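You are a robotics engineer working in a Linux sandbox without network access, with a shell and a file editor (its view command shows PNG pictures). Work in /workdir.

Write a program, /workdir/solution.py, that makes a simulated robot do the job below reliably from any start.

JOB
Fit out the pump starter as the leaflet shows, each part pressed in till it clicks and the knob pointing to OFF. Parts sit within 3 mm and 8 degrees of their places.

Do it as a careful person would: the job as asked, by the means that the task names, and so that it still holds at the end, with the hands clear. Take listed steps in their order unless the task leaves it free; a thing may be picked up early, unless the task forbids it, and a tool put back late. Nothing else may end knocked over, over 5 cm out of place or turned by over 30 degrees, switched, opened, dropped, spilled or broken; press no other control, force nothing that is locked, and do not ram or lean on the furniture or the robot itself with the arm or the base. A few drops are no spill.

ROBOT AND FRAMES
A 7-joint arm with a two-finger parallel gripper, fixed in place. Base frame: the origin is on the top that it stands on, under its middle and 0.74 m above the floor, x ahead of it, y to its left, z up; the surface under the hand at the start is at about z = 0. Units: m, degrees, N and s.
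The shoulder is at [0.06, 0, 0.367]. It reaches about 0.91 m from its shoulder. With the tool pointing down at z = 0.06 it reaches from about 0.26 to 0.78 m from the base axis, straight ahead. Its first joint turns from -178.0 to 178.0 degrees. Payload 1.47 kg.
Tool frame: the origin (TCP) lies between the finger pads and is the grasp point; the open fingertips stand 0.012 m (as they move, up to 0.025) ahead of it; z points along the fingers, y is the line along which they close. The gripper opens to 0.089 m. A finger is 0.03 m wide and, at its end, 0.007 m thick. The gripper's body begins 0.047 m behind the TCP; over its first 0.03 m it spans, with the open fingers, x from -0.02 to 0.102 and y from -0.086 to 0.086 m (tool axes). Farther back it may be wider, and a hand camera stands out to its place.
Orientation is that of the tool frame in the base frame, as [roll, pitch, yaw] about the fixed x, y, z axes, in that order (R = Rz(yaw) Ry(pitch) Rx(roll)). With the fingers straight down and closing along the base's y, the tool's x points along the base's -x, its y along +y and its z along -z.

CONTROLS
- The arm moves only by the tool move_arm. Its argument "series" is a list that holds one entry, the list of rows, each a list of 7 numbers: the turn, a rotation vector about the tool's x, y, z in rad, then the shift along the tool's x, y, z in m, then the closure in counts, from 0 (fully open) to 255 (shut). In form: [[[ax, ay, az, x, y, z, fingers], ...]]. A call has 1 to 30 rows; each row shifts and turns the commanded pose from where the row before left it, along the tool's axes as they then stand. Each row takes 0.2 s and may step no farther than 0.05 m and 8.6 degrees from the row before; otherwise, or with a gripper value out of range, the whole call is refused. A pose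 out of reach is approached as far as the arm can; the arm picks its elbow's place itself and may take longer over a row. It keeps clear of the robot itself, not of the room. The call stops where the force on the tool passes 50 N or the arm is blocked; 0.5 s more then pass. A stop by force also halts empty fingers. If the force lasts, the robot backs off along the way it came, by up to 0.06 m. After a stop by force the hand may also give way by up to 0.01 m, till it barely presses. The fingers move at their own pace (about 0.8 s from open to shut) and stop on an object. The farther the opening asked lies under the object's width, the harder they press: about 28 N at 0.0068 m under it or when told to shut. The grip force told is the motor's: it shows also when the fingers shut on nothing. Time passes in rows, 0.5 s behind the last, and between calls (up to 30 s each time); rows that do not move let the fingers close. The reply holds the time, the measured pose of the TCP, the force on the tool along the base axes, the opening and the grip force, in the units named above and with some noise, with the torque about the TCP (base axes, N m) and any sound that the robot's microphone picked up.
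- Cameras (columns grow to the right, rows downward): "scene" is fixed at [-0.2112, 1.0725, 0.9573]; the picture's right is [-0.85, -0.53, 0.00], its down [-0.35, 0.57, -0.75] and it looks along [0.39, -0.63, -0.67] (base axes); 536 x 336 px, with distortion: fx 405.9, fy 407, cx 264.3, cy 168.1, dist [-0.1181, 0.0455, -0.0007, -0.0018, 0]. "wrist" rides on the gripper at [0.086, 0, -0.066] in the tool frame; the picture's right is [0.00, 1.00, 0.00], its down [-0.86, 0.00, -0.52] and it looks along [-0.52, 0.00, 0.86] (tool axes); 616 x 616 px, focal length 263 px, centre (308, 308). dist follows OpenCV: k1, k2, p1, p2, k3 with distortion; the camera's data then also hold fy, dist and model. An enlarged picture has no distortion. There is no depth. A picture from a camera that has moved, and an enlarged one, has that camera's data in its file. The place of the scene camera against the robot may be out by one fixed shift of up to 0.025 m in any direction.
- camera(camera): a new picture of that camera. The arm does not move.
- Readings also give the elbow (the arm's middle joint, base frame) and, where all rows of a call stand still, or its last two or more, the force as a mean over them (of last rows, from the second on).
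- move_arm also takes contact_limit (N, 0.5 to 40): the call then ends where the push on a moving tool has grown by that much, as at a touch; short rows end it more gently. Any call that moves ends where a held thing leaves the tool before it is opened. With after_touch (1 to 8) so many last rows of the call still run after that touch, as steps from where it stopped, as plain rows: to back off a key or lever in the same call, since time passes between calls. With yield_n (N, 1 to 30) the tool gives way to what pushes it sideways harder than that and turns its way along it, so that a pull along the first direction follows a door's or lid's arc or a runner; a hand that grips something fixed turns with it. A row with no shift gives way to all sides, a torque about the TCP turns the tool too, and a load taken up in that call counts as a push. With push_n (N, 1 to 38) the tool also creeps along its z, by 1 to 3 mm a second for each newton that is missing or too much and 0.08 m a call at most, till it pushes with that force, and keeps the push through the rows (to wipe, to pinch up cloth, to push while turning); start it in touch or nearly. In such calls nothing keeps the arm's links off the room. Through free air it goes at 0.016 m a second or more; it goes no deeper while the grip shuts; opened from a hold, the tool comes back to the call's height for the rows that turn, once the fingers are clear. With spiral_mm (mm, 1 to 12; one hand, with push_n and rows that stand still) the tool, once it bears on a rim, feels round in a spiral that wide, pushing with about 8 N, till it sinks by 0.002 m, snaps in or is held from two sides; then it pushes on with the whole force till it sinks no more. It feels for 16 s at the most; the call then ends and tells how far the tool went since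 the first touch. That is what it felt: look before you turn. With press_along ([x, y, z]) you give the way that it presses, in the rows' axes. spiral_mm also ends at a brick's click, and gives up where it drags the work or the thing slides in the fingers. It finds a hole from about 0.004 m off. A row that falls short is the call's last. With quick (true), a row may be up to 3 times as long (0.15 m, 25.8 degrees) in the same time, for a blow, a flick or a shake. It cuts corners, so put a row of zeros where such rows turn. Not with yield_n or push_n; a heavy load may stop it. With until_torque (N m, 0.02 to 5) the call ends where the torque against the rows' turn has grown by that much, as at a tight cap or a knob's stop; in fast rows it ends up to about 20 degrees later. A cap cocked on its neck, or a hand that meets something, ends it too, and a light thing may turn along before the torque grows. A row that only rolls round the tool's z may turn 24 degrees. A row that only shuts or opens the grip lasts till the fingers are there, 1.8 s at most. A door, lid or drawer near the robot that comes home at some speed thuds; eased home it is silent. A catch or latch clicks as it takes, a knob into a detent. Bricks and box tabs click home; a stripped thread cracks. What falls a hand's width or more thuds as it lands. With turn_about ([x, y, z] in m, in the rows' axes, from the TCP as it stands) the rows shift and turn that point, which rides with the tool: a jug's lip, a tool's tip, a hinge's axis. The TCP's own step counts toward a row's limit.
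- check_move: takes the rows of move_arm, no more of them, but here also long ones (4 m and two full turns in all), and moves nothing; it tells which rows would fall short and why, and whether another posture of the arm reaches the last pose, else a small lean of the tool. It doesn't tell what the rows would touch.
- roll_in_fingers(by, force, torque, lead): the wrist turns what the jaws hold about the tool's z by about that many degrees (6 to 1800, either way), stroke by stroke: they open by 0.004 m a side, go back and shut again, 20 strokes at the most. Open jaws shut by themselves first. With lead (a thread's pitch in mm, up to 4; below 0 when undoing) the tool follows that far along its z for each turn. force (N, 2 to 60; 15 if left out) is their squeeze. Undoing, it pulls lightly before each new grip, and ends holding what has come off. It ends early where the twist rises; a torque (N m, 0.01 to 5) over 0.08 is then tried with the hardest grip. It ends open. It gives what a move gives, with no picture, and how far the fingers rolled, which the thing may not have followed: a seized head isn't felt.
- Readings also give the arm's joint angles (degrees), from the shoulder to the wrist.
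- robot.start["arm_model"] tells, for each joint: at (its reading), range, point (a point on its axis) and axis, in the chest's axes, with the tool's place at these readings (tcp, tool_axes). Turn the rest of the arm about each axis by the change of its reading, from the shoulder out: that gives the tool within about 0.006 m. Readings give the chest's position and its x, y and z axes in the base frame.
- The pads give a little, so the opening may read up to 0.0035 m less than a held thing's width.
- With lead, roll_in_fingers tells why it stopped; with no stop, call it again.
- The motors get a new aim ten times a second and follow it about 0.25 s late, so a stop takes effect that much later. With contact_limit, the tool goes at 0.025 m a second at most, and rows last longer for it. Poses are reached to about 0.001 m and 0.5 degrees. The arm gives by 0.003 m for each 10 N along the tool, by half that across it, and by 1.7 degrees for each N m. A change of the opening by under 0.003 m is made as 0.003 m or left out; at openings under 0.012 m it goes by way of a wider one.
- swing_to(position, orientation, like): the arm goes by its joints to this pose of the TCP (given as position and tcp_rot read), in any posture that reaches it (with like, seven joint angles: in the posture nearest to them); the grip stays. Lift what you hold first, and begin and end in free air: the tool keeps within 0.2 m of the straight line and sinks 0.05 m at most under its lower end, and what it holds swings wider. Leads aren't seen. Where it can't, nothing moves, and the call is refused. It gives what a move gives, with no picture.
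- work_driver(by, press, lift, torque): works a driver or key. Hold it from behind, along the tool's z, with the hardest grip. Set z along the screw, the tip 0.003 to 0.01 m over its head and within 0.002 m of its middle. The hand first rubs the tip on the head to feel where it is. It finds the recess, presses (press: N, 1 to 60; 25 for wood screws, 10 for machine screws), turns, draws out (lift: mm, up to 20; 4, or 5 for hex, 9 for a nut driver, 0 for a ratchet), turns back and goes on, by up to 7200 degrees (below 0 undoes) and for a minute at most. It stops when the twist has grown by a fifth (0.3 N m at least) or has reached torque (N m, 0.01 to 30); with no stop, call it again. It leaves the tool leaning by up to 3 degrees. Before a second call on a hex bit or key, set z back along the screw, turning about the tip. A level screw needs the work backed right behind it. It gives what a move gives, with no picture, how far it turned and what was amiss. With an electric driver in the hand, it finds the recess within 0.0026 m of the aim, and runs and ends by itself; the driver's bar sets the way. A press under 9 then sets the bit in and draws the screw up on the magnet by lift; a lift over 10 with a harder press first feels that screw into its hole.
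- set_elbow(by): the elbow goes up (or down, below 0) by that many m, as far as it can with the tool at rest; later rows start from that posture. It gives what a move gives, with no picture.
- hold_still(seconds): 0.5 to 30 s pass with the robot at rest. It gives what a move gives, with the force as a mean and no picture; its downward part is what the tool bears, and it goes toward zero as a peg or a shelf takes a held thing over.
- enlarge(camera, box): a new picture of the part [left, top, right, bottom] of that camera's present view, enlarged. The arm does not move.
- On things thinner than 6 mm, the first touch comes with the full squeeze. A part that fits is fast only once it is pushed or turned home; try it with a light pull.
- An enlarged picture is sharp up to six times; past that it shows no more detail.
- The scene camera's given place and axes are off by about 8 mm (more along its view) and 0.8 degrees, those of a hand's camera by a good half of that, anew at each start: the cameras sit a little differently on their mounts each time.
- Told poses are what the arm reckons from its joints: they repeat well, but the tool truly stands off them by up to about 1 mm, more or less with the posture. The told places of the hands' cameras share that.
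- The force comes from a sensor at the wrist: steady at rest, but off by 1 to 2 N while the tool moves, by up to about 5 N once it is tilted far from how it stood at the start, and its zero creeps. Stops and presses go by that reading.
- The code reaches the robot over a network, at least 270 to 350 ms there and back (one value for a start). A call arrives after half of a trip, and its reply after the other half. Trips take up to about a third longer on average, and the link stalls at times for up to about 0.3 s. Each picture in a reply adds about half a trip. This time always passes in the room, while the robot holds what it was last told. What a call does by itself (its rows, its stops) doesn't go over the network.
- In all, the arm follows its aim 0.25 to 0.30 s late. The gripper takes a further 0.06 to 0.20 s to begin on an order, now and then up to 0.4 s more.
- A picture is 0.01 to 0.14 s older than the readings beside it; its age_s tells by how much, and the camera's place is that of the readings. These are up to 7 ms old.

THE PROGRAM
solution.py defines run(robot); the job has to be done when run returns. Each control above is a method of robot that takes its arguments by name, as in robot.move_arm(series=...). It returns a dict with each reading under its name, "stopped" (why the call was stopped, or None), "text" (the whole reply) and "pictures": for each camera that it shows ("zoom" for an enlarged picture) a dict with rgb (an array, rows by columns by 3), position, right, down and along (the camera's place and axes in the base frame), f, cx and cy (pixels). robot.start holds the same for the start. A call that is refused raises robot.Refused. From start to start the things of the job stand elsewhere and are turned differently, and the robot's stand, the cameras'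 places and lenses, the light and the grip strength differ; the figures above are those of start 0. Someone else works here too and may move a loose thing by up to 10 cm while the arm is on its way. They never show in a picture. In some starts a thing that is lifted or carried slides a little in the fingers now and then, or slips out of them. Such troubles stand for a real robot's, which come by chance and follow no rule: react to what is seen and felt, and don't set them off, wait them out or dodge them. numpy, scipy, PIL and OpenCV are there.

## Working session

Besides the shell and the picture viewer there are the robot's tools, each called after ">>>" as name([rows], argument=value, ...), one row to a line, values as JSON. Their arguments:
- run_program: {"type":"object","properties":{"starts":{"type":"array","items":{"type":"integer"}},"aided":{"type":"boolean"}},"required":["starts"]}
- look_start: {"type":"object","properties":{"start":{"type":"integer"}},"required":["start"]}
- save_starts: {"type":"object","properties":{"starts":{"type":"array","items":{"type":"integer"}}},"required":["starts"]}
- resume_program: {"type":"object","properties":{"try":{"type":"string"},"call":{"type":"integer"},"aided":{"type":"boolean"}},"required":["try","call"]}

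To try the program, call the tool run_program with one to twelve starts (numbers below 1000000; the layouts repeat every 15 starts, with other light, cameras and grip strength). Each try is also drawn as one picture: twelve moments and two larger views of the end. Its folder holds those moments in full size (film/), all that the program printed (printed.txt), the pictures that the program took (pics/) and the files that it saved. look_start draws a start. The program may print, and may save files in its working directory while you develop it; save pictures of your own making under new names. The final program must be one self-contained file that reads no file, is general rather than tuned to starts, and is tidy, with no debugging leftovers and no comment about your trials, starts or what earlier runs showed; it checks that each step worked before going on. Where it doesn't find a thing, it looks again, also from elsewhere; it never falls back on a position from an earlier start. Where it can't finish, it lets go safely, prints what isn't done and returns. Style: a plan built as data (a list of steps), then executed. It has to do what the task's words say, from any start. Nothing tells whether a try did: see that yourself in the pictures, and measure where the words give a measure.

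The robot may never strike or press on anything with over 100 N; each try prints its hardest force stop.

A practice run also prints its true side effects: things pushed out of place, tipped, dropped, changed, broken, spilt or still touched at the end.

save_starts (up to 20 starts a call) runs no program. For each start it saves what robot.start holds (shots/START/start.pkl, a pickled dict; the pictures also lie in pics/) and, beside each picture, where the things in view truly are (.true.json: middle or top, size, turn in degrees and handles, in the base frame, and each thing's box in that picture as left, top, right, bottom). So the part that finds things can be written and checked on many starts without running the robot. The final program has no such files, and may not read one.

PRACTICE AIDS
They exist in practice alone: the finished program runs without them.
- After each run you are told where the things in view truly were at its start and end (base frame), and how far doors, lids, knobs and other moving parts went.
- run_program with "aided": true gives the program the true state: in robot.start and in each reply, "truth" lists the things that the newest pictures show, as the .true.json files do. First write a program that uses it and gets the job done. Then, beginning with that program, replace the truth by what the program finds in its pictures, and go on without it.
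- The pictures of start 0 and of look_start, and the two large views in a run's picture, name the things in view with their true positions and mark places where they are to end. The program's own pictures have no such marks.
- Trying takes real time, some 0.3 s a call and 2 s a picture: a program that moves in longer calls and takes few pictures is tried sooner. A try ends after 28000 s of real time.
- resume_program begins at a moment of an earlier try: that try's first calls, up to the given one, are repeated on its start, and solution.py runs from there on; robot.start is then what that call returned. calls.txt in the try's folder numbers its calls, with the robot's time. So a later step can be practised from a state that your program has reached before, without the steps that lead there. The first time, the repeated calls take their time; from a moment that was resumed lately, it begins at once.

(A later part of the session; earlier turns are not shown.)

```bash
cd /workdir && wc -l src/*.py && cat src/a_head.py src/b_shapes.py src/c_things.py
```

```text
   87 src/a_head.py
   86 src/b_shapes.py
  150 src/c_things.py
  186 src/d_view.py
  266 src/e_find.py
  122 src/f_arm.py
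  897 total
"""Fit out the pump starter as its leaflet shows.

The hand camera is calibrated on the starter's base, and every thing is found by fitting a
model of its shape to pictures. A part that lies on its side is stood up on a free spot of the
bench, taken from above, looked at in the fingers and pressed home. The cover and the knob follow.
"""
import copy
import itertools
import math
from dataclasses import dataclass, field

import cv2
import numpy as np
from scipy import ndimage
from scipy.spatial import ConvexHull
from scipy.spatial.transform import Rotation

MM = 1e-3
X, Y, Z = np.eye(3)


# ---------------------------------------------------------------------------------------------
# Poses (4 x 4 matrices)
# ---------------------------------------------------------------------------------------------

def unit(v):
    return v / max(np.linalg.norm(v), 1e-12)


def turn_by(rotvec):
    return cv2.Rodrigues(np.asarray(rotvec, float))[0]


def turn_of(rot):
    return Rotation.from_matrix(rot).as_rotvec()


def turn(axis, degrees):
    return turn_by(np.asarray(axis, float) * math.radians(degrees))


def pose(place=(0, 0, 0), rot=np.eye(3)):
    out = np.eye(4)
    out[:3, :3], out[:3, 3] = rot, place
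    return out


def inverse(frame):
    return pose(-frame[:3, :3].T @ frame[:3, 3], frame[:3, :3].T)


def carry(frame, points):
    return np.asarray(points, float) @ frame[:3, :3].T + frame[:3, 3]


def shifted(frame, by):
    return pose(frame[:3, 3] + by, frame[:3, :3])


def nudged(frame, step):
    """The pose shifted by step[:3] and turned by step[3:] about its own origin."""
    return pose(frame[:3, 3] + step[:3], turn_by(step[3:]) @ frame[:3, :3])


def step_between(a, b):
    return np.r_[b[:3, 3] - a[:3, 3], turn_of(b[:3, :3] @ a[:3, :3].T)]


def gap_between(a, b):
    """Distance (m) and angle (degrees) between two poses."""
    step = step_between(a, b)
    return np.linalg.norm(step[:3]), math.degrees(np.linalg.norm(step[3:]))


def heading(v):
    return math.degrees(math.atan2(v[1], v[0]))


def angle_between(a, b):
    return math.degrees(math.acos(np.clip(unit(a) @ unit(b), -1, 1)))


def spread(shift_mm, turn_degrees):
    """Standard deviations of a pose: three shifts and three turns."""
    return np.r_[np.broadcast_to(shift_mm, 3) * MM, np.radians(np.broadcast_to(turn_degrees, 3))]


# ---------------------------------------------------------------------------------------------
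# Shapes (given in mm, kept in m)
# ---------------------------------------------------------------------------------------------

class Solid:
    """A convex piece of a thing."""

    def __init__(self, points_mm, paint=None, outlined=True):
        hull = ConvexHull(np.asarray(points_mm, float) * MM)
        self.paint, self.outlined = paint, outlined
        self.corners = hull.points[hull.vertices]
        _, first = np.unique(hull.equations.round(6), axis=0, return_index=True)
        self.planes = hull.equations[first]
        face, side = np.nonzero(hull.neighbors > np.arange(len(hull.neighbors))[:, None])
        normals = np.stack([hull.equations[face, :3], hull.equations[hull.neighbors[face, side], :3]], 1)
        ends = np.stack([hull.simplices[face, (side + 1) % 3], hull.simplices[face, (side + 2) % 3]], 1)
        bent = (normals[:, 0] * normals[:, 1]).sum(1) < 0.9999
        self.edges, self.edge_normals = hull.points[ends[bent]], normals[bent]

    def outline(self, eye):
        facing = (self.edge_normals * (eye - self.edges[:, :1])).sum(2) > 0
        return self.edges[facing[:, 0] != facing[:, 1]]

    def hides(self, points, eye, grow=-0.15 * MM):
        """Which points have this solid between themselves and the eye."""
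        near = points @ self.planes[:, :3].T + self.planes[:, 3] - grow
        far = eye @ self.planes[:, :3].T + self.planes[:, 3] - grow
        cut = near / np.where(np.abs(near - far) < 1e-12, 1e-12, near - far)
        enter = np.where(near > 0, np.where(far < 0, cut, 2), 0).max(1)
        leave = np.where((far > 0) & (near <= 0), cut, 1).min(1)
        return enter < leave


def block(size, z, paint=None, at=(0, 0), rounding=0, outlined=True):
    """A box of that size in x and y between the two heights z, with rounded edges if asked."""
    half = np.array([size[0], size[1], z[1] - z[0]]) / 2 - rounding
    bulge = [rounding * unit(np.array(v)) for v in itertools.product((0, 1.0), repeat=3) if any(v)]
    middle = np.array([*at, (z[0] + z[1]) / 2])
    points = [middle + (half + b) * s for s in itertools.product((-1, 1), repeat=3) for b in bulge]
    return Solid(np.unique(points, axis=0), paint, outlined)


def circle(diameter, z, at=(0, 0), sides=32):
    a = np.linspace(0, 2 * np.pi, sides, endpoint=False)
    return np.c_[at[0] + diameter / 2 * np.cos(a), at[1] + diameter / 2 * np.sin(a), np.full(sides, z)]


def rectangle(size, z, at=(0, 0)):
    return np.array([[at[0] + sx * size[0] / 2, at[1] + sy * size[1] / 2, z]
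                     for sx, sy in ((-1, -1), (1, -1), (1, 1), (-1, 1))])


def lathe(profile, paint=None, at=(0, 0), sides=32, rot=np.eye(3), outlined=True):
    """A turned piece from its (diameter, height) pairs."""
    return Solid(np.vstack([circle(d, z, at, sides) for d, z in profile]) @ rot.T, paint, outlined)


class Shape:
    """Solids, and lines on them where the colour changes: (closed polygon, the way it faces)."""

    def __init__(self, solids, lines=()):
        self.solids = solids
        self.lines = [(np.stack([p, np.roll(p, -1, 0)], 1) * MM, facing) for p, facing in lines]
        self.corners = np.vstack([s.corners for s in solids])
        self.low, self.high = self.corners.min(0), self.corners.max(0)
        self.middle = (self.low + self.high) / 2
        self.radius = np.linalg.norm(self.corners - self.middle, axis=1).max()

    def contour(self, eye, spacing):
        """Points on the edges that the eye sees, and the edges' directions there."""
        edges = [s.outline(eye) for s in self.solids if s.outlined]
        edges += [e for e, facing in self.lines if facing is None or unit(eye - e[0, 0]) @ facing > 0.2]
        edges = np.concatenate(edges)
        along = edges[:, 1] - edges[:, 0]
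        length = np.linalg.norm(along, axis=1)
        run = np.cumsum(length)
        marks = np.arange(spacing / 2, run[-1], spacing)
        k = np.searchsorted(run, marks)
        points = edges[k, 1] - along[k] * ((run[k] - marks) / length[k])[:, None]
        seen = ~self.hides(points, eye)
        return points[seen], (along[k] / length[k, None])[seen]

    def hides(self, points, eye, grow=-0.15 * MM):
        return np.any([s.hides(points, eye, grow) for s in self.solids], axis=0)


# ---------------------------------------------------------------------------------------------
# The starter and its parts. In the starter's frame x runs towards the switch, y towards the
# row of capacitors. A part's origin lies under its middle when it stands as it is fitted.
# ---------------------------------------------------------------------------------------------

CUPS = {"black": ((-84, 36), 43, 30), "silver": ((-28, 36), 35, 28)}  # place, diameter, height
RELAY_AT, TRIP_AT, SHAFT_AT = (25, 36), (81, 36), (91, -32)
RELAY_PINS = [(x, y) for x in (-9, 9) for y in (-6, 6)]
TRIP_PINS = [(-10, -7), (10, -7), (0, 8)]
LINKS_AT = {"red": (-17, -31), "yellow": (17, -31), "blue": (51, -31)}
FUSES_AT = [(-94, -31), (-58, -31)]
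OFF_LABEL, ON_LABEL = ((22, 11), (91, 2)), ((18, 11), (59, -32))  # size, place on the cover


def starter_shape():
    solids = [block((240, 150), (0, 8)), block((25.5, 25.5), (8, 29.7), at=SHAFT_AT, rounding=1.5),
              lathe([(15.7, 30), (15.7, 35.7)], at=SHAFT_AT),
              lathe([(6, 35), (6, 79), (4, 80)], at=SHAFT_AT, sides=16)]
    solids += [block((3, 142), (8, 20), at=(x, 0), outlined=False) for x in (-114.5, 114.5)]
    solids += [block((232, 3), (8, 20), at=(0, y), outlined=False) for y in (-69.5, 69.5)]
    solids += [lathe([(d - 0.2, 8.5), (d - 0.2, top)], at=at) for at, d, top in CUPS.values()]
    lines = []
    for at, pins, hole in ((RELAY_AT, RELAY_PINS, 5.5), (TRIP_AT, TRIP_PINS, 5.2)):
        solids.append(block((36, 30), (8, 22), at=at, outlined=False))
        lines += [(rectangle((36, 30), 22, at), Z)] + [(circle(hole, 22, np.add(at, p)), Z) for p in pins]
    for at in LINKS_AT.values():
        solids.append(block((18.8, 31.8), (9, 22), at=at))
        lines.append((rectangle((11.5, 24.5), 22, at), Z))
    for x, y in FUSES_AT:
        solids.append(block((22, 60), (8, 12.4), at=(x, y)))
        solids += [block((1.5, 8.6), (13, 26), at=(x + a, y + b)) for a in (-8.45, 8.45) for b in (-20, 20)]
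        solids += [block((14, 3), (12, 21), at=(x, y + b), outlined=False) for b in (-28, 28)]
    return Shape(solids, lines)


def pins_at(places):
    return [lathe([(3, 0), (5, 1), (5, 10)], "gold", at, sides=10) for at in places]


def can_shape(diameter, height, paint):
    return Shape([lathe([(diameter - 3, 0), (diameter, 1.5), (diameter, height - 1.5), (diameter - 3, height)],
                        paint)])


def link_shape(paint):
    foot = np.vstack([rectangle((9.2, 22.2), 0), rectangle((11, 24), 0.9), rectangle((11, 24), 10)])
    return Shape([block((14, 30), (10, 28), paint, rounding=1.4), Solid(foot, "black")])


def fuse_shape():
    cuts = ((-25.5, -15.5, "white"), (-15.5, -3, "white"), (-3, 3, "green"), (3, 15.5, "white"),
            (15.5, 25.5, "white"))
    return Shape([lathe([(14.2, a), (14.2, b)], paint, sides=24) for a, b, paint in cuts])


STARTER = starter_shape()
RELAY = Shape([block((29, 22), (15, 44), "orange", rounding=1.2), block((29.6, 23), (10, 15), "black", rounding=0.4),
               *pins_at(RELAY_PINS)])
TRIP = Shape([block((32, 26), (10, 37), "green", rounding=1.3), lathe([(9, 37), (9, 42)], "red", (0, 5), sides=20),
              *pins_at(TRIP_PINS)])
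KNOB = Shape([lathe([(26, 0), (26, 15), (24, 16)], "black", sides=28),
              block((6, 8), (10, 16), "black", (0, 14), rounding=1), block((2.2, 17), (16, 16.2), "white", (0, 8.5))])
COVER = Shape([block((240, 150), (0, 63)), block((69, 15), (62, 80), rounding=1.5)],
              [(rectangle((228, 138), 63), Z), (circle(24, 63.2, SHAFT_AT), Z), (circle(10, 63.2, SHAFT_AT), Z)]
              + [(rectangle(size, 63.1, at), Z) for size, at in (OFF_LABEL, ON_LABEL)])
LEAFLET_SLOPE = turn(X, 54)
LEAFLET = Shape([Solid(np.vstack([rectangle((420, 327), z, (0, 163.5)) for z in (-1, 0)]) @ LEAFLET_SLOPE.T)])


UPRIGHT, UPSIDE_DOWN, ON_BACK, ON_FRONT = np.eye(3), turn(X, 180), turn(X, 90), turn(X, -90)
ON_LEFT, ON_RIGHT = turn(Y, -90), turn(Y, 90)
HALF_TURNS = [np.eye(3), turn(Z, 180)]
ANY_TURN = [turn(Z, a) for a in range(0, 360, 15)]


@dataclass(eq=False)
class Kind:
    shape: Shape
    paint: str  # the colour it is spotted by
    patch: tuple  # least and most area of that colour, mm^2
    rests: list  # the ways it can lie on the bench
    grips: dict  # axis that the jaws close along -> (width, low and high corner of what they bear on)
    alike: list  # the turns that leave it looking the same
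    travel: float  # from first meeting its socket to home, mm
    up: np.ndarray = field(default_factory=lambda: Z)  # its axis that points up when it is fitted
    round: bool = False
    lettered: bool = False  # only the lettering tells its top from its foot


def body_grips(size, z, axes=(0, 1)):
    corners = np.array([[-size[0] / 2, -size[1] / 2, z[0]], [size[0] / 2, size[1] / 2, z[1]]]) * MM
    return {axis: ((corners[1] - corners[0])[axis], *corners) for axis in axes}


def round_grips(diameter, z, by_ends=True):
    across = (diameter * MM, *np.array([[-1, -1, z[0]], [1, 1, z[1]]]) * MM)
    ends = body_grips((0.7 * diameter, 0.7 * diameter), z, (2,)) if by_ends else {}
    return {0: across, 1: across, **ends}


def can_kind(diameter, height, paint, patch, travel):
    return Kind(can_shape(diameter, height, paint), paint, patch, [ON_BACK, UPRIGHT],
                round_grips(diameter, (0, height)), ANY_TURN, travel, round=True, lettered=True)


def link_kind(paint):
    return Kind(link_shape(paint), paint, (200, 1300), [ON_RIGHT, UPRIGHT, UPSIDE_DOWN, ON_BACK],
                body_grips((14, 30), (10, 28), (0, 1)) | body_grips((11, 22), (0, 28), (2,)), HALF_TURNS, 10)


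BLACK_CAN = can_kind(36, 56, "black", (850, 4600), 18)
SILVER_CAN = can_kind(28, 50, "white", (520, 3200), 16)
RELAY_KIND = Kind(RELAY, "orange", (350, 2400), [ON_BACK, UPRIGHT, UPSIDE_DOWN, ON_LEFT],
                  body_grips((29, 22), (15, 44)), HALF_TURNS, 10)
TRIP_KIND = Kind(TRIP, "green", (500, 2600), [ON_BACK, ON_FRONT, UPRIGHT, UPSIDE_DOWN, ON_LEFT, ON_RIGHT],
                 body_grips((32, 26), (10, 37)), [np.eye(3)], 10)
FUSE_KIND = Kind(fuse_shape(), "green", (20, 260), [ON_BACK], round_grips(14.2, (-25.5, 25.5)),
                 [np.eye(3), turn(Y, 180)], 6, up=Y, round=True)
KNOB_KIND = Kind(KNOB, "black", (380, 1400), [UPRIGHT, UPSIDE_DOWN, ON_BACK, ON_LEFT, ON_RIGHT],
                 {0: round_grips(26, (0, 16))[0], **body_grips((18, 18), (0, 16), (2,))}, [np.eye(3)], 8)
COVER_KIND = Kind(COVER, "grey", (0, 0), [UPRIGHT], body_grips((69, 15), (63, 80), (1,)), [np.eye(3)], 12)


@dataclass(eq=False)
class Part:
    name: str
    kind: Kind
    seat: np.ndarray  # its pose in the starter's frame when it is home
    frame: np.ndarray = None  # its pose when last seen
    fitted: bool = False


def seat_at(at, z, rot=np.eye(3)):
    return pose(np.array([*at, z]) * MM, rot)


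def leaflet_parts():
    """The parts in the leaflet's order. At its seat the knob points along y, to the OFF label."""
    return [Part("start capacitor", BLACK_CAN, seat_at(CUPS["black"][0], 12)),
            Part("run capacitor", SILVER_CAN, seat_at(CUPS["silver"][0], 12)),
            Part("relay", RELAY_KIND, seat_at(RELAY_AT, 12)),
            Part("overload trip", TRIP_KIND, seat_at(TRIP_AT, 12)),
            Part("first fuse", FUSE_KIND, seat_at(FUSES_AT[0], 20, ON_BACK)),
            Part("second fuse", FUSE_KIND, seat_at(FUSES_AT[1], 20, ON_BACK)),
            *[Part(f"{paint} link plug", link_kind(paint), seat_at(LINKS_AT[paint], 12))
              for paint in ("blue", "yellow", "red")],
            Part("cover", COVER_KIND, seat_at((0, 0), 8)),
            Part("knob", KNOB_KIND, seat_at(SHAFT_AT, 72))]
```

```bash
cd /workdir && cat src/d_view.py src/f_arm.py
```

```text
# ---------------------------------------------------------------------------------------------
# Pictures and the fitting of shapes to their edges
# ---------------------------------------------------------------------------------------------

class View:
    """A picture with its camera. Screens are (shape, pose) pairs that stand in the way."""

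    def __init__(self, picture, mount=np.zeros(6), screens=()):
        self.rgb = np.ascontiguousarray(picture["rgb"])
        self.f = picture["f"]
        self.centre = np.array([picture["cx"], picture["cy"]]) - 0.5
        if picture.get("dist") is not None:
            plain = np.array([[self.f, 0, self.centre[0]], [0, self.f, self.centre[1]], [0, 0, 1]])
            lens = plain.copy()
            lens[1, 1] = picture.get("fy", self.f)
            self.rgb = cv2.undistort(self.rgb, lens, np.array(picture["dist"], float), None, plain)
        axes = np.column_stack([picture[k] for k in ("right", "down", "along")])
        self.told = pose(picture["position"], Rotation.from_matrix(axes).as_matrix())
        self.size = np.array(self.rgb.shape[1::-1])
        self.screens = list(screens)
        self.remount(mount)
        light = np.log(cv2.GaussianBlur(self.rgb.astype(np.float32), (0, 0), 0.7) + 25)
        self.tones = light @ np.float32([[0.33, 0.9, -0.45], [0.34, -0.9, -0.45], [0.33, 0, 0.9]])

    def remount(self, mount):
        """Correct the told camera pose by a step in the camera's own axes."""
        self.frame = self.told @ pose(mount[:3], turn_by(mount[3:]))
        self.eye = self.frame[:3, 3]

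    def project(self, points):
        local = (points - self.eye) @ self.frame[:3, :3]
        return local[..., :2] / np.maximum(local[..., 2:], 1e-3) * self.f + self.centre

    def on_level(self, pixels, z):
        """Where the rays of these pixels meet the level plane at height z."""
        flat = (np.asarray(pixels, float) - self.centre) / self.f
        rays = np.concatenate([flat, np.ones_like(flat[..., :1])], -1) @ self.frame[:3, :3].T
        return self.eye + rays * (z - self.eye[2]) / np.minimum(rays[..., 2:], -1e-3)

    def scale_at(self, point):
        """Pixels per metre."""
        return self.f / max((point - self.eye) @ self.frame[:3, 2], 0.02)

    def holds(self, pixels, border=0):
        return ((pixels >= border) & (pixels <= self.size - 1 - border)).all(-1)

    def fill(self, mask, solid, frame, value=1):
        """Paint a solid's silhouette into a mask of the picture's size."""
        corners = carry(frame, solid.corners)
        corners = corners[(corners - self.eye) @ self.frame[:3, 2] > 0.01]
        if len(corners) > 2:
            hull = cv2.convexHull(np.clip(self.project(corners), -2e4, 2e4).astype(np.float32))
            cv2.fillConvexPoly(mask, (hull * 8).round().astype(np.int32), value, shift=3)

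    def silhouettes(self, things):
        mask = np.zeros(self.rgb.shape[:2], np.uint8)
        for shape, frame in things:
            for solid in shape.solids:
                self.fill(mask, solid, frame)
        return mask

    def cropped(self, point, half_width, scale):
        """A small square view round a point, with that many pixels per metre there."""
        zoom, side = scale / self.scale_at(point), int(2 * half_width * scale)
        corner = self.project(point) * zoom - (side - 1) / 2
        warp = np.c_[zoom * np.eye(2), -corner]
        crop = copy.copy(self)
        crop.rgb = cv2.warpAffine(cv2.GaussianBlur(self.rgb, (0, 0), max(0.4 / zoom, 0.3)), warp, (side, side))
        crop.f, crop.centre, crop.size = self.f * zoom, self.centre * zoom - corner, np.array([side, side])
        crop.tones = None
        return crop

    def screened(self, points):
        hidden = np.zeros(len(points), bool)
        for shape, frame in self.screens:
            back = inverse(frame)
            hidden |= shape.hides(carry(back, points), carry(back, self.eye), grow=0.8 * MM)
        return hidden


class EdgeMatch:
    """The steps of colour that a view shows across a shape's expected contour."""
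    CHOICES = 3

    def __init__(self, view, shape, frame, reach):
        scale = view.scale_at(carry(frame, shape.middle))
        spacing = max(3 / scale, shape.radius / 32)
        points, along = shape.contour(carry(inverse(frame), view.eye), spacing)
        world = carry(frame, points)
        pixels = view.project(world)
        tangent = view.project(carry(frame, points + along * 1e-4)) - pixels
        speed = np.linalg.norm(tangent, axis=1)
        keep = view.holds(pixels, 4) & (speed > 0.2e-4 * scale) & ~view.screened(world)
        self.view, self.scale, self.points, self.pixels = view, scale, points[keep], pixels[keep]
        self.seen = keep.mean() if len(keep) else 0
        tangent = tangent[keep] / speed[keep, None]
        self.normals = tangent[:, ::-1] * [1, -1]
        self.offsets = self.strength = np.zeros((0, self.CHOICES))
        if keep.any():
            self.scan(tangent, max(3, int(reach * scale + 1)))

    def scan(self, tangent, half):
        across = np.arange(-half - 2, half + 3)
        grid = (self.pixels[:, None, None] + self.normals[:, None, None] * across[:, None]
                + tangent[:, None, None] * np.array([-1.5, 0, 1.5])[:, None, None]).astype(np.float32)
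        strips = cv2.remap(self.view.tones, grid.reshape(len(grid), -1, 2), None, cv2.INTER_LINEAR,
                           borderMode=cv2.BORDER_REPLICATE).reshape(len(grid), 3, -1, 3).mean(1)
        slope = np.linalg.norm(strips[:, 2:] - strips[:, :-2], axis=2)
        before, here, after = slope[:, :-2], slope[:, 1:-1], slope[:, 2:]
        peaks = np.where((here > before) & (here >= after) & (here > 0.035), here, 0)
        place = across[2:-2] + 0.5 * (after - before) / np.maximum(2 * here - before - after, 1e-6)
        best = np.argsort(-peaks, axis=1)[:, :self.CHOICES]
        self.offsets = np.take_along_axis(place, best, 1)
        peaks = np.take_along_axis(peaks, best, 1)
        self.strength = np.minimum(peaks / 0.12, 1) * peaks / np.maximum(peaks[:, :1], 1e-6)

    def moved(self, frame):
        """How far the contour has moved across itself at this pose, in pixels."""
        return ((self.view.project(carry(frame, self.points)) - self.pixels) * self.normals).sum(1)

    def misses(self, frame, tolerance):
        """For each point: the way to its likeliest step (m) and the trust in that step."""
        ways = (self.offsets - self.moved(frame)[:, None]) / self.scale
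        trust = self.strength / (1 + (ways / max(tolerance, 0.7 / self.scale)) ** 2) ** 2
        k = trust.argmax(1)[:, None]
        return np.take_along_axis(ways, k, 1)[:, 0], np.take_along_axis(trust, k, 1)[:, 0]

    def slopes(self, frame):
        """How the contour moves (m) with a step of the thing, and with a step of the camera."""
        camera = self.view.frame[:3, :3]
        world = carry(frame, self.points)
        local = (world - self.view.eye) @ camera
        pull = np.c_[self.normals, -(self.normals * local[:, :2]).sum(1) / local[:, 2]]
        pull *= self.view.f / self.scale / local[:, 2:]
        outer = pull @ camera.T
        return np.c_[outer, np.cross(world - frame[:3, 3], outer)], -np.c_[pull, np.cross(local, pull)]


@dataclass
class Fit:
    frame: np.ndarray
    agreement: float  # the share of the visible contour that lies on an edge of the pictures
    seen: float  # the share of the contour that is in view
    mount: np.ndarray = None


EDGE_NOISE = 0.5 * MM


def fit_edges(shape, frame, views, leeway, reaches_mm=(5, 2.5, 1.2, 0.7), expected=None, axes=np.eye(3),
              mount=None):
    """Move the shape till its contour lies on the views' edges.

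    leeway is how far the pose may lie from the expected one, along the given axes. Given a mount,
    the correction of the camera's place on the hand is fitted too.
    """
    expected = frame if expected is None else expected
    n = 6 if mount is None else 12
    basis = np.eye(12)
    basis[:3, :3] = basis[3:6, 3:6] = axes
    stiffness = (basis @ np.diag(1 / np.r_[leeway, spread(6, 0.6)] ** 2) @ basis.T)[:n, :n]
    for reach in np.array(reaches_mm) * MM:
        matches = [EdgeMatch(view, shape, frame, reach) for view in views]
        for tolerance in reach * np.array([1, 0.7, 0.5, 0.35, 0.3]):
            off = np.r_[step_between(expected, frame), () if mount is None else mount]
            normal, pull = stiffness.copy(), -stiffness @ off
            for match in matches:
                ways, trust = match.misses(frame, tolerance)
                slopes = np.hstack(match.slopes(frame))[:, :n]
                weight = trust / (EDGE_NOISE ** 2 + (1.5 / match.scale) ** 2)
                normal += slopes.T @ (slopes * weight[:, None])
                pull += slopes.T @ (ways * weight)
            step = np.linalg.solve(normal, pull)
            frame = nudged(frame, step[:6])
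            if mount is not None:
                mount = mount + step[6:]
                for view in views:
                    view.remount(mount)
    on_edge = []
    for match in matches:
        ways, trust = match.misses(frame, 0.5 * MM)
        on_edge.append((np.abs(ways) < 0.25 * MM + 0.7 / match.scale) & (trust > 0.1))
    on_edge = np.concatenate(on_edge)
    return Fit(frame, on_edge.mean() if len(on_edge) > 15 else 0.0, max(m.seen for m in matches), mount)


# ---------------------------------------------------------------------------------------------
# The arm's geometry
# ---------------------------------------------------------------------------------------------

DOWN = np.diag([-1.0, 1, -1])
SHOULDER = np.array([0.06, 0, 0.367])
OPENINGS = np.array([0, 8.1, 16, 26, 36.7, 46.8, 67.5, 88.8]) * MM
CLOSURES = [255, 230, 210, 180, 150, 120, 60, 0]
TIP_LEADS = np.array([24.6, 25, 25.2, 25.1, 24.5, 23.4, 19.2, 12]) * MM
PAD_HALF, PAD_LENGTH = 15 * MM, 42 * MM


def tip_lead(opening):
    """How far the fingertips stand ahead of the TCP."""
    return float(np.interp(opening, OPENINGS, TIP_LEADS))


def finger_shape(opening):
    side, tip = opening / MM / 2, tip_lead(opening) / MM
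    sections = ((tip, 0, 7), (tip - 22, 0, 11), (tip - 42, 0, 18), (tip - 60, 0, 22))
    return Shape([Solid([(x, s * (side + y), z) for z, *ys in sections for y in ys for x in (-15, 15)])
                  for s in (-1, 1)])


def hand_balls(opening):
    """Balls (x, y, z, radius) that fill the hand, in the tool's frame; the fingers come first."""
    side, tip = opening / MM / 2, tip_lead(opening) / MM
    balls = [(x * (15 - r), s * (side + r), tip - back, r)
             for back, r, across in ((2.5, 3.5, 5), (9, 4, 4), (17, 5, 3), (27, 6, 3), (38, 8, 2))
             for x in np.linspace(-1, 1, across) for s in (-1, 1)]
    balls += [(0, s * (side + out), z, r) for s in (-1, 1)
              for out, z, r in ((10, tip - 53, 14), (18, tip - 68, 15), (28, -68, 16))]
    balls += [(0, y, -68, 23) for y in (-32, 0, 32)] + [(0, y, -97, 32) for y in (-24, 24)]
    balls += [(0, y, -128, 38) for y in (-16, 16)] + [(-38, y, z, 20) for y in (-14, 14) for z in (-100, -120)]
    balls += [(86, 0, -66, 21), (68, 0, -88, 10), (52, 0, -104, 10), (0, 0, -165, 52), (0, 0, -205, 48)]
    return np.array(balls) * MM


FINGER_BALLS = 34


class Chain:
    """Forward and inverse kinematics, for many postures at a time."""

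    def __init__(self, start):
        model, chest = start["arm_model"], np.array(start["chest position"])
        self.zero = np.radians(model["at"])
        self.points = np.array(model["point"]) + chest
        self.axes = np.array([unit(np.array(a)) for a in model["axis"]])
        self.tool = reply_pose(start)
        self.low, self.high = np.radians(np.array(model["range"]) + [7, -7]).T
        self.low[3], self.high[3] = np.radians([14, 163])
        self.skews = np.array([np.cross(np.eye(3), a) for a in self.axes])

    def forward(self, q):
        """Tool poses, and each joint's point and axis."""
        n = len(q)
        rot, place = np.tile(np.eye(3), (n, 1, 1)), np.zeros((n, 3))
        points, axes = np.empty((n, 7, 3)), np.empty((n, 7, 3))
        for j, skew in enumerate(self.skews):
            points[:, j], axes[:, j] = rot @ self.points[j] + place, rot @ self.axes[j]
            a = (q[:, j] - self.zero[j])[:, None, None]
            rot = rot @ (np.eye(3) + np.sin(a) * skew + (1 - np.cos(a)) * (skew @ skew))
            place = points[:, j] - rot @ self.points[j]
        tools = np.tile(np.eye(4), (n, 1, 1))
        tools[:, :3, :3], tools[:, :3, 3] = rot @ self.tool[:3, :3], rot @ self.tool[:3, 3] + place
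        return tools, points, axes

    def seeds(self, goals):
        """Elbow-up postures near the goals, with the last joint turned to suit."""
        wrist = goals[:, :3, 3] - 0.2 * goals[:, :3, 2] - SHOULDER
        far = np.hypot(wrist[:, 0], wrist[:, 1])
        q = np.zeros((len(goals), 7))
        q[:, 0] = np.arctan2(wrist[:, 1], wrist[:, 0])
        q[:, 1] = np.interp(far, [0.2, 0.5, 0.7], [-0.3, 0.6, 1.2])
        q[:, 3] = np.interp(far, [0.2, 0.5, 0.7], [2.7, 1.9, 0.9])
        q[:, 5] = np.pi + q[:, 1] * -1 - q[:, 3]
        tools = self.forward(q)[0]
        rest = tools[:, :3, :3].transpose(0, 2, 1) @ goals[:, :3, :3]
        q[:, 6] = np.arctan2(rest[:, 1, 0] - rest[:, 0, 1], rest[:, 0, 0] + rest[:, 1, 1])
        return q

    def solve(self, goals, q=None, rounds=40):
        """Postures for the goals, with the elbow kept up, and whether each reaches its goal."""
        goals = np.asarray(goals)
        q = np.clip(self.seeds(goals) if q is None else np.broadcast_to(q, (len(goals), 7)), self.low, self.high)
        for k in range(rounds + 1):
            tools, points, axes = self.forward(q)
            twist = Rotation.from_matrix(goals[:, :3, :3] @ tools[:, :3, :3].transpose(0, 2, 1)).as_rotvec()
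            miss = np.c_[goals[:, :3, 3] - tools[:, :3, 3], 0.25 * twist]
            if k == rounds:
                return q, np.linalg.norm(miss, axis=1) < 0.7 * MM
            slopes = np.concatenate([np.cross(axes, tools[:, None, :3, 3] - points), 0.25 * axes], 2)
            wish = np.zeros_like(q)
            if k < rounds - 8:
                wish[:, 2], wish[:, 4] = -0.4 * q[:, 2], -0.05 * q[:, 4]
            rest = miss - (wish[:, None] @ slopes)[:, 0]
            normal = slopes.transpose(0, 2, 1) @ slopes + 2e-4 * np.eye(6)
            step = wish + (slopes @ np.linalg.solve(normal, rest[..., None]))[..., 0]
            step *= 0.35 / np.maximum(np.abs(step).max(1, keepdims=True), 0.35)
            q = np.clip(q + step, self.low, self.high)

    def arm_balls(self, q):
        """Balls along the upper arm, the forearm and the wrist."""
        _, points, _ = self.forward(q)
        shoulder, elbow, wrist, last = points[:, 1], points[:, 3], points[:, 5], points[:, 6]
        flange = last - 0.097 * self.forward(q)[0][:, :3, 2]
        parts = [(shoulder + t * (elbow - shoulder), 0.075) for t in (0.6, 1)]
        parts += [(elbow + t * (wrist - elbow), r) for t, r in ((0.25, 0.08), (0.5, 0.07), (0.75, 0.07), (1, 0.07))]
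        parts += [(flange, 0.058)]
        return np.stack([np.c_[p, np.full(len(q), r)] for p, r in parts], 1)


def reply_pose(reply):
    return pose(reply["position"], Rotation.from_euler("xyz", reply["tcp_rot"], degrees=True).as_matrix())


def tool_axes(closing, lean):
    """The tool closing along a level axis; a lean above 0 (degrees) raises the camera."""
    return turn(closing, lean) @ np.column_stack([np.cross(closing, -Z), closing, -Z])
```

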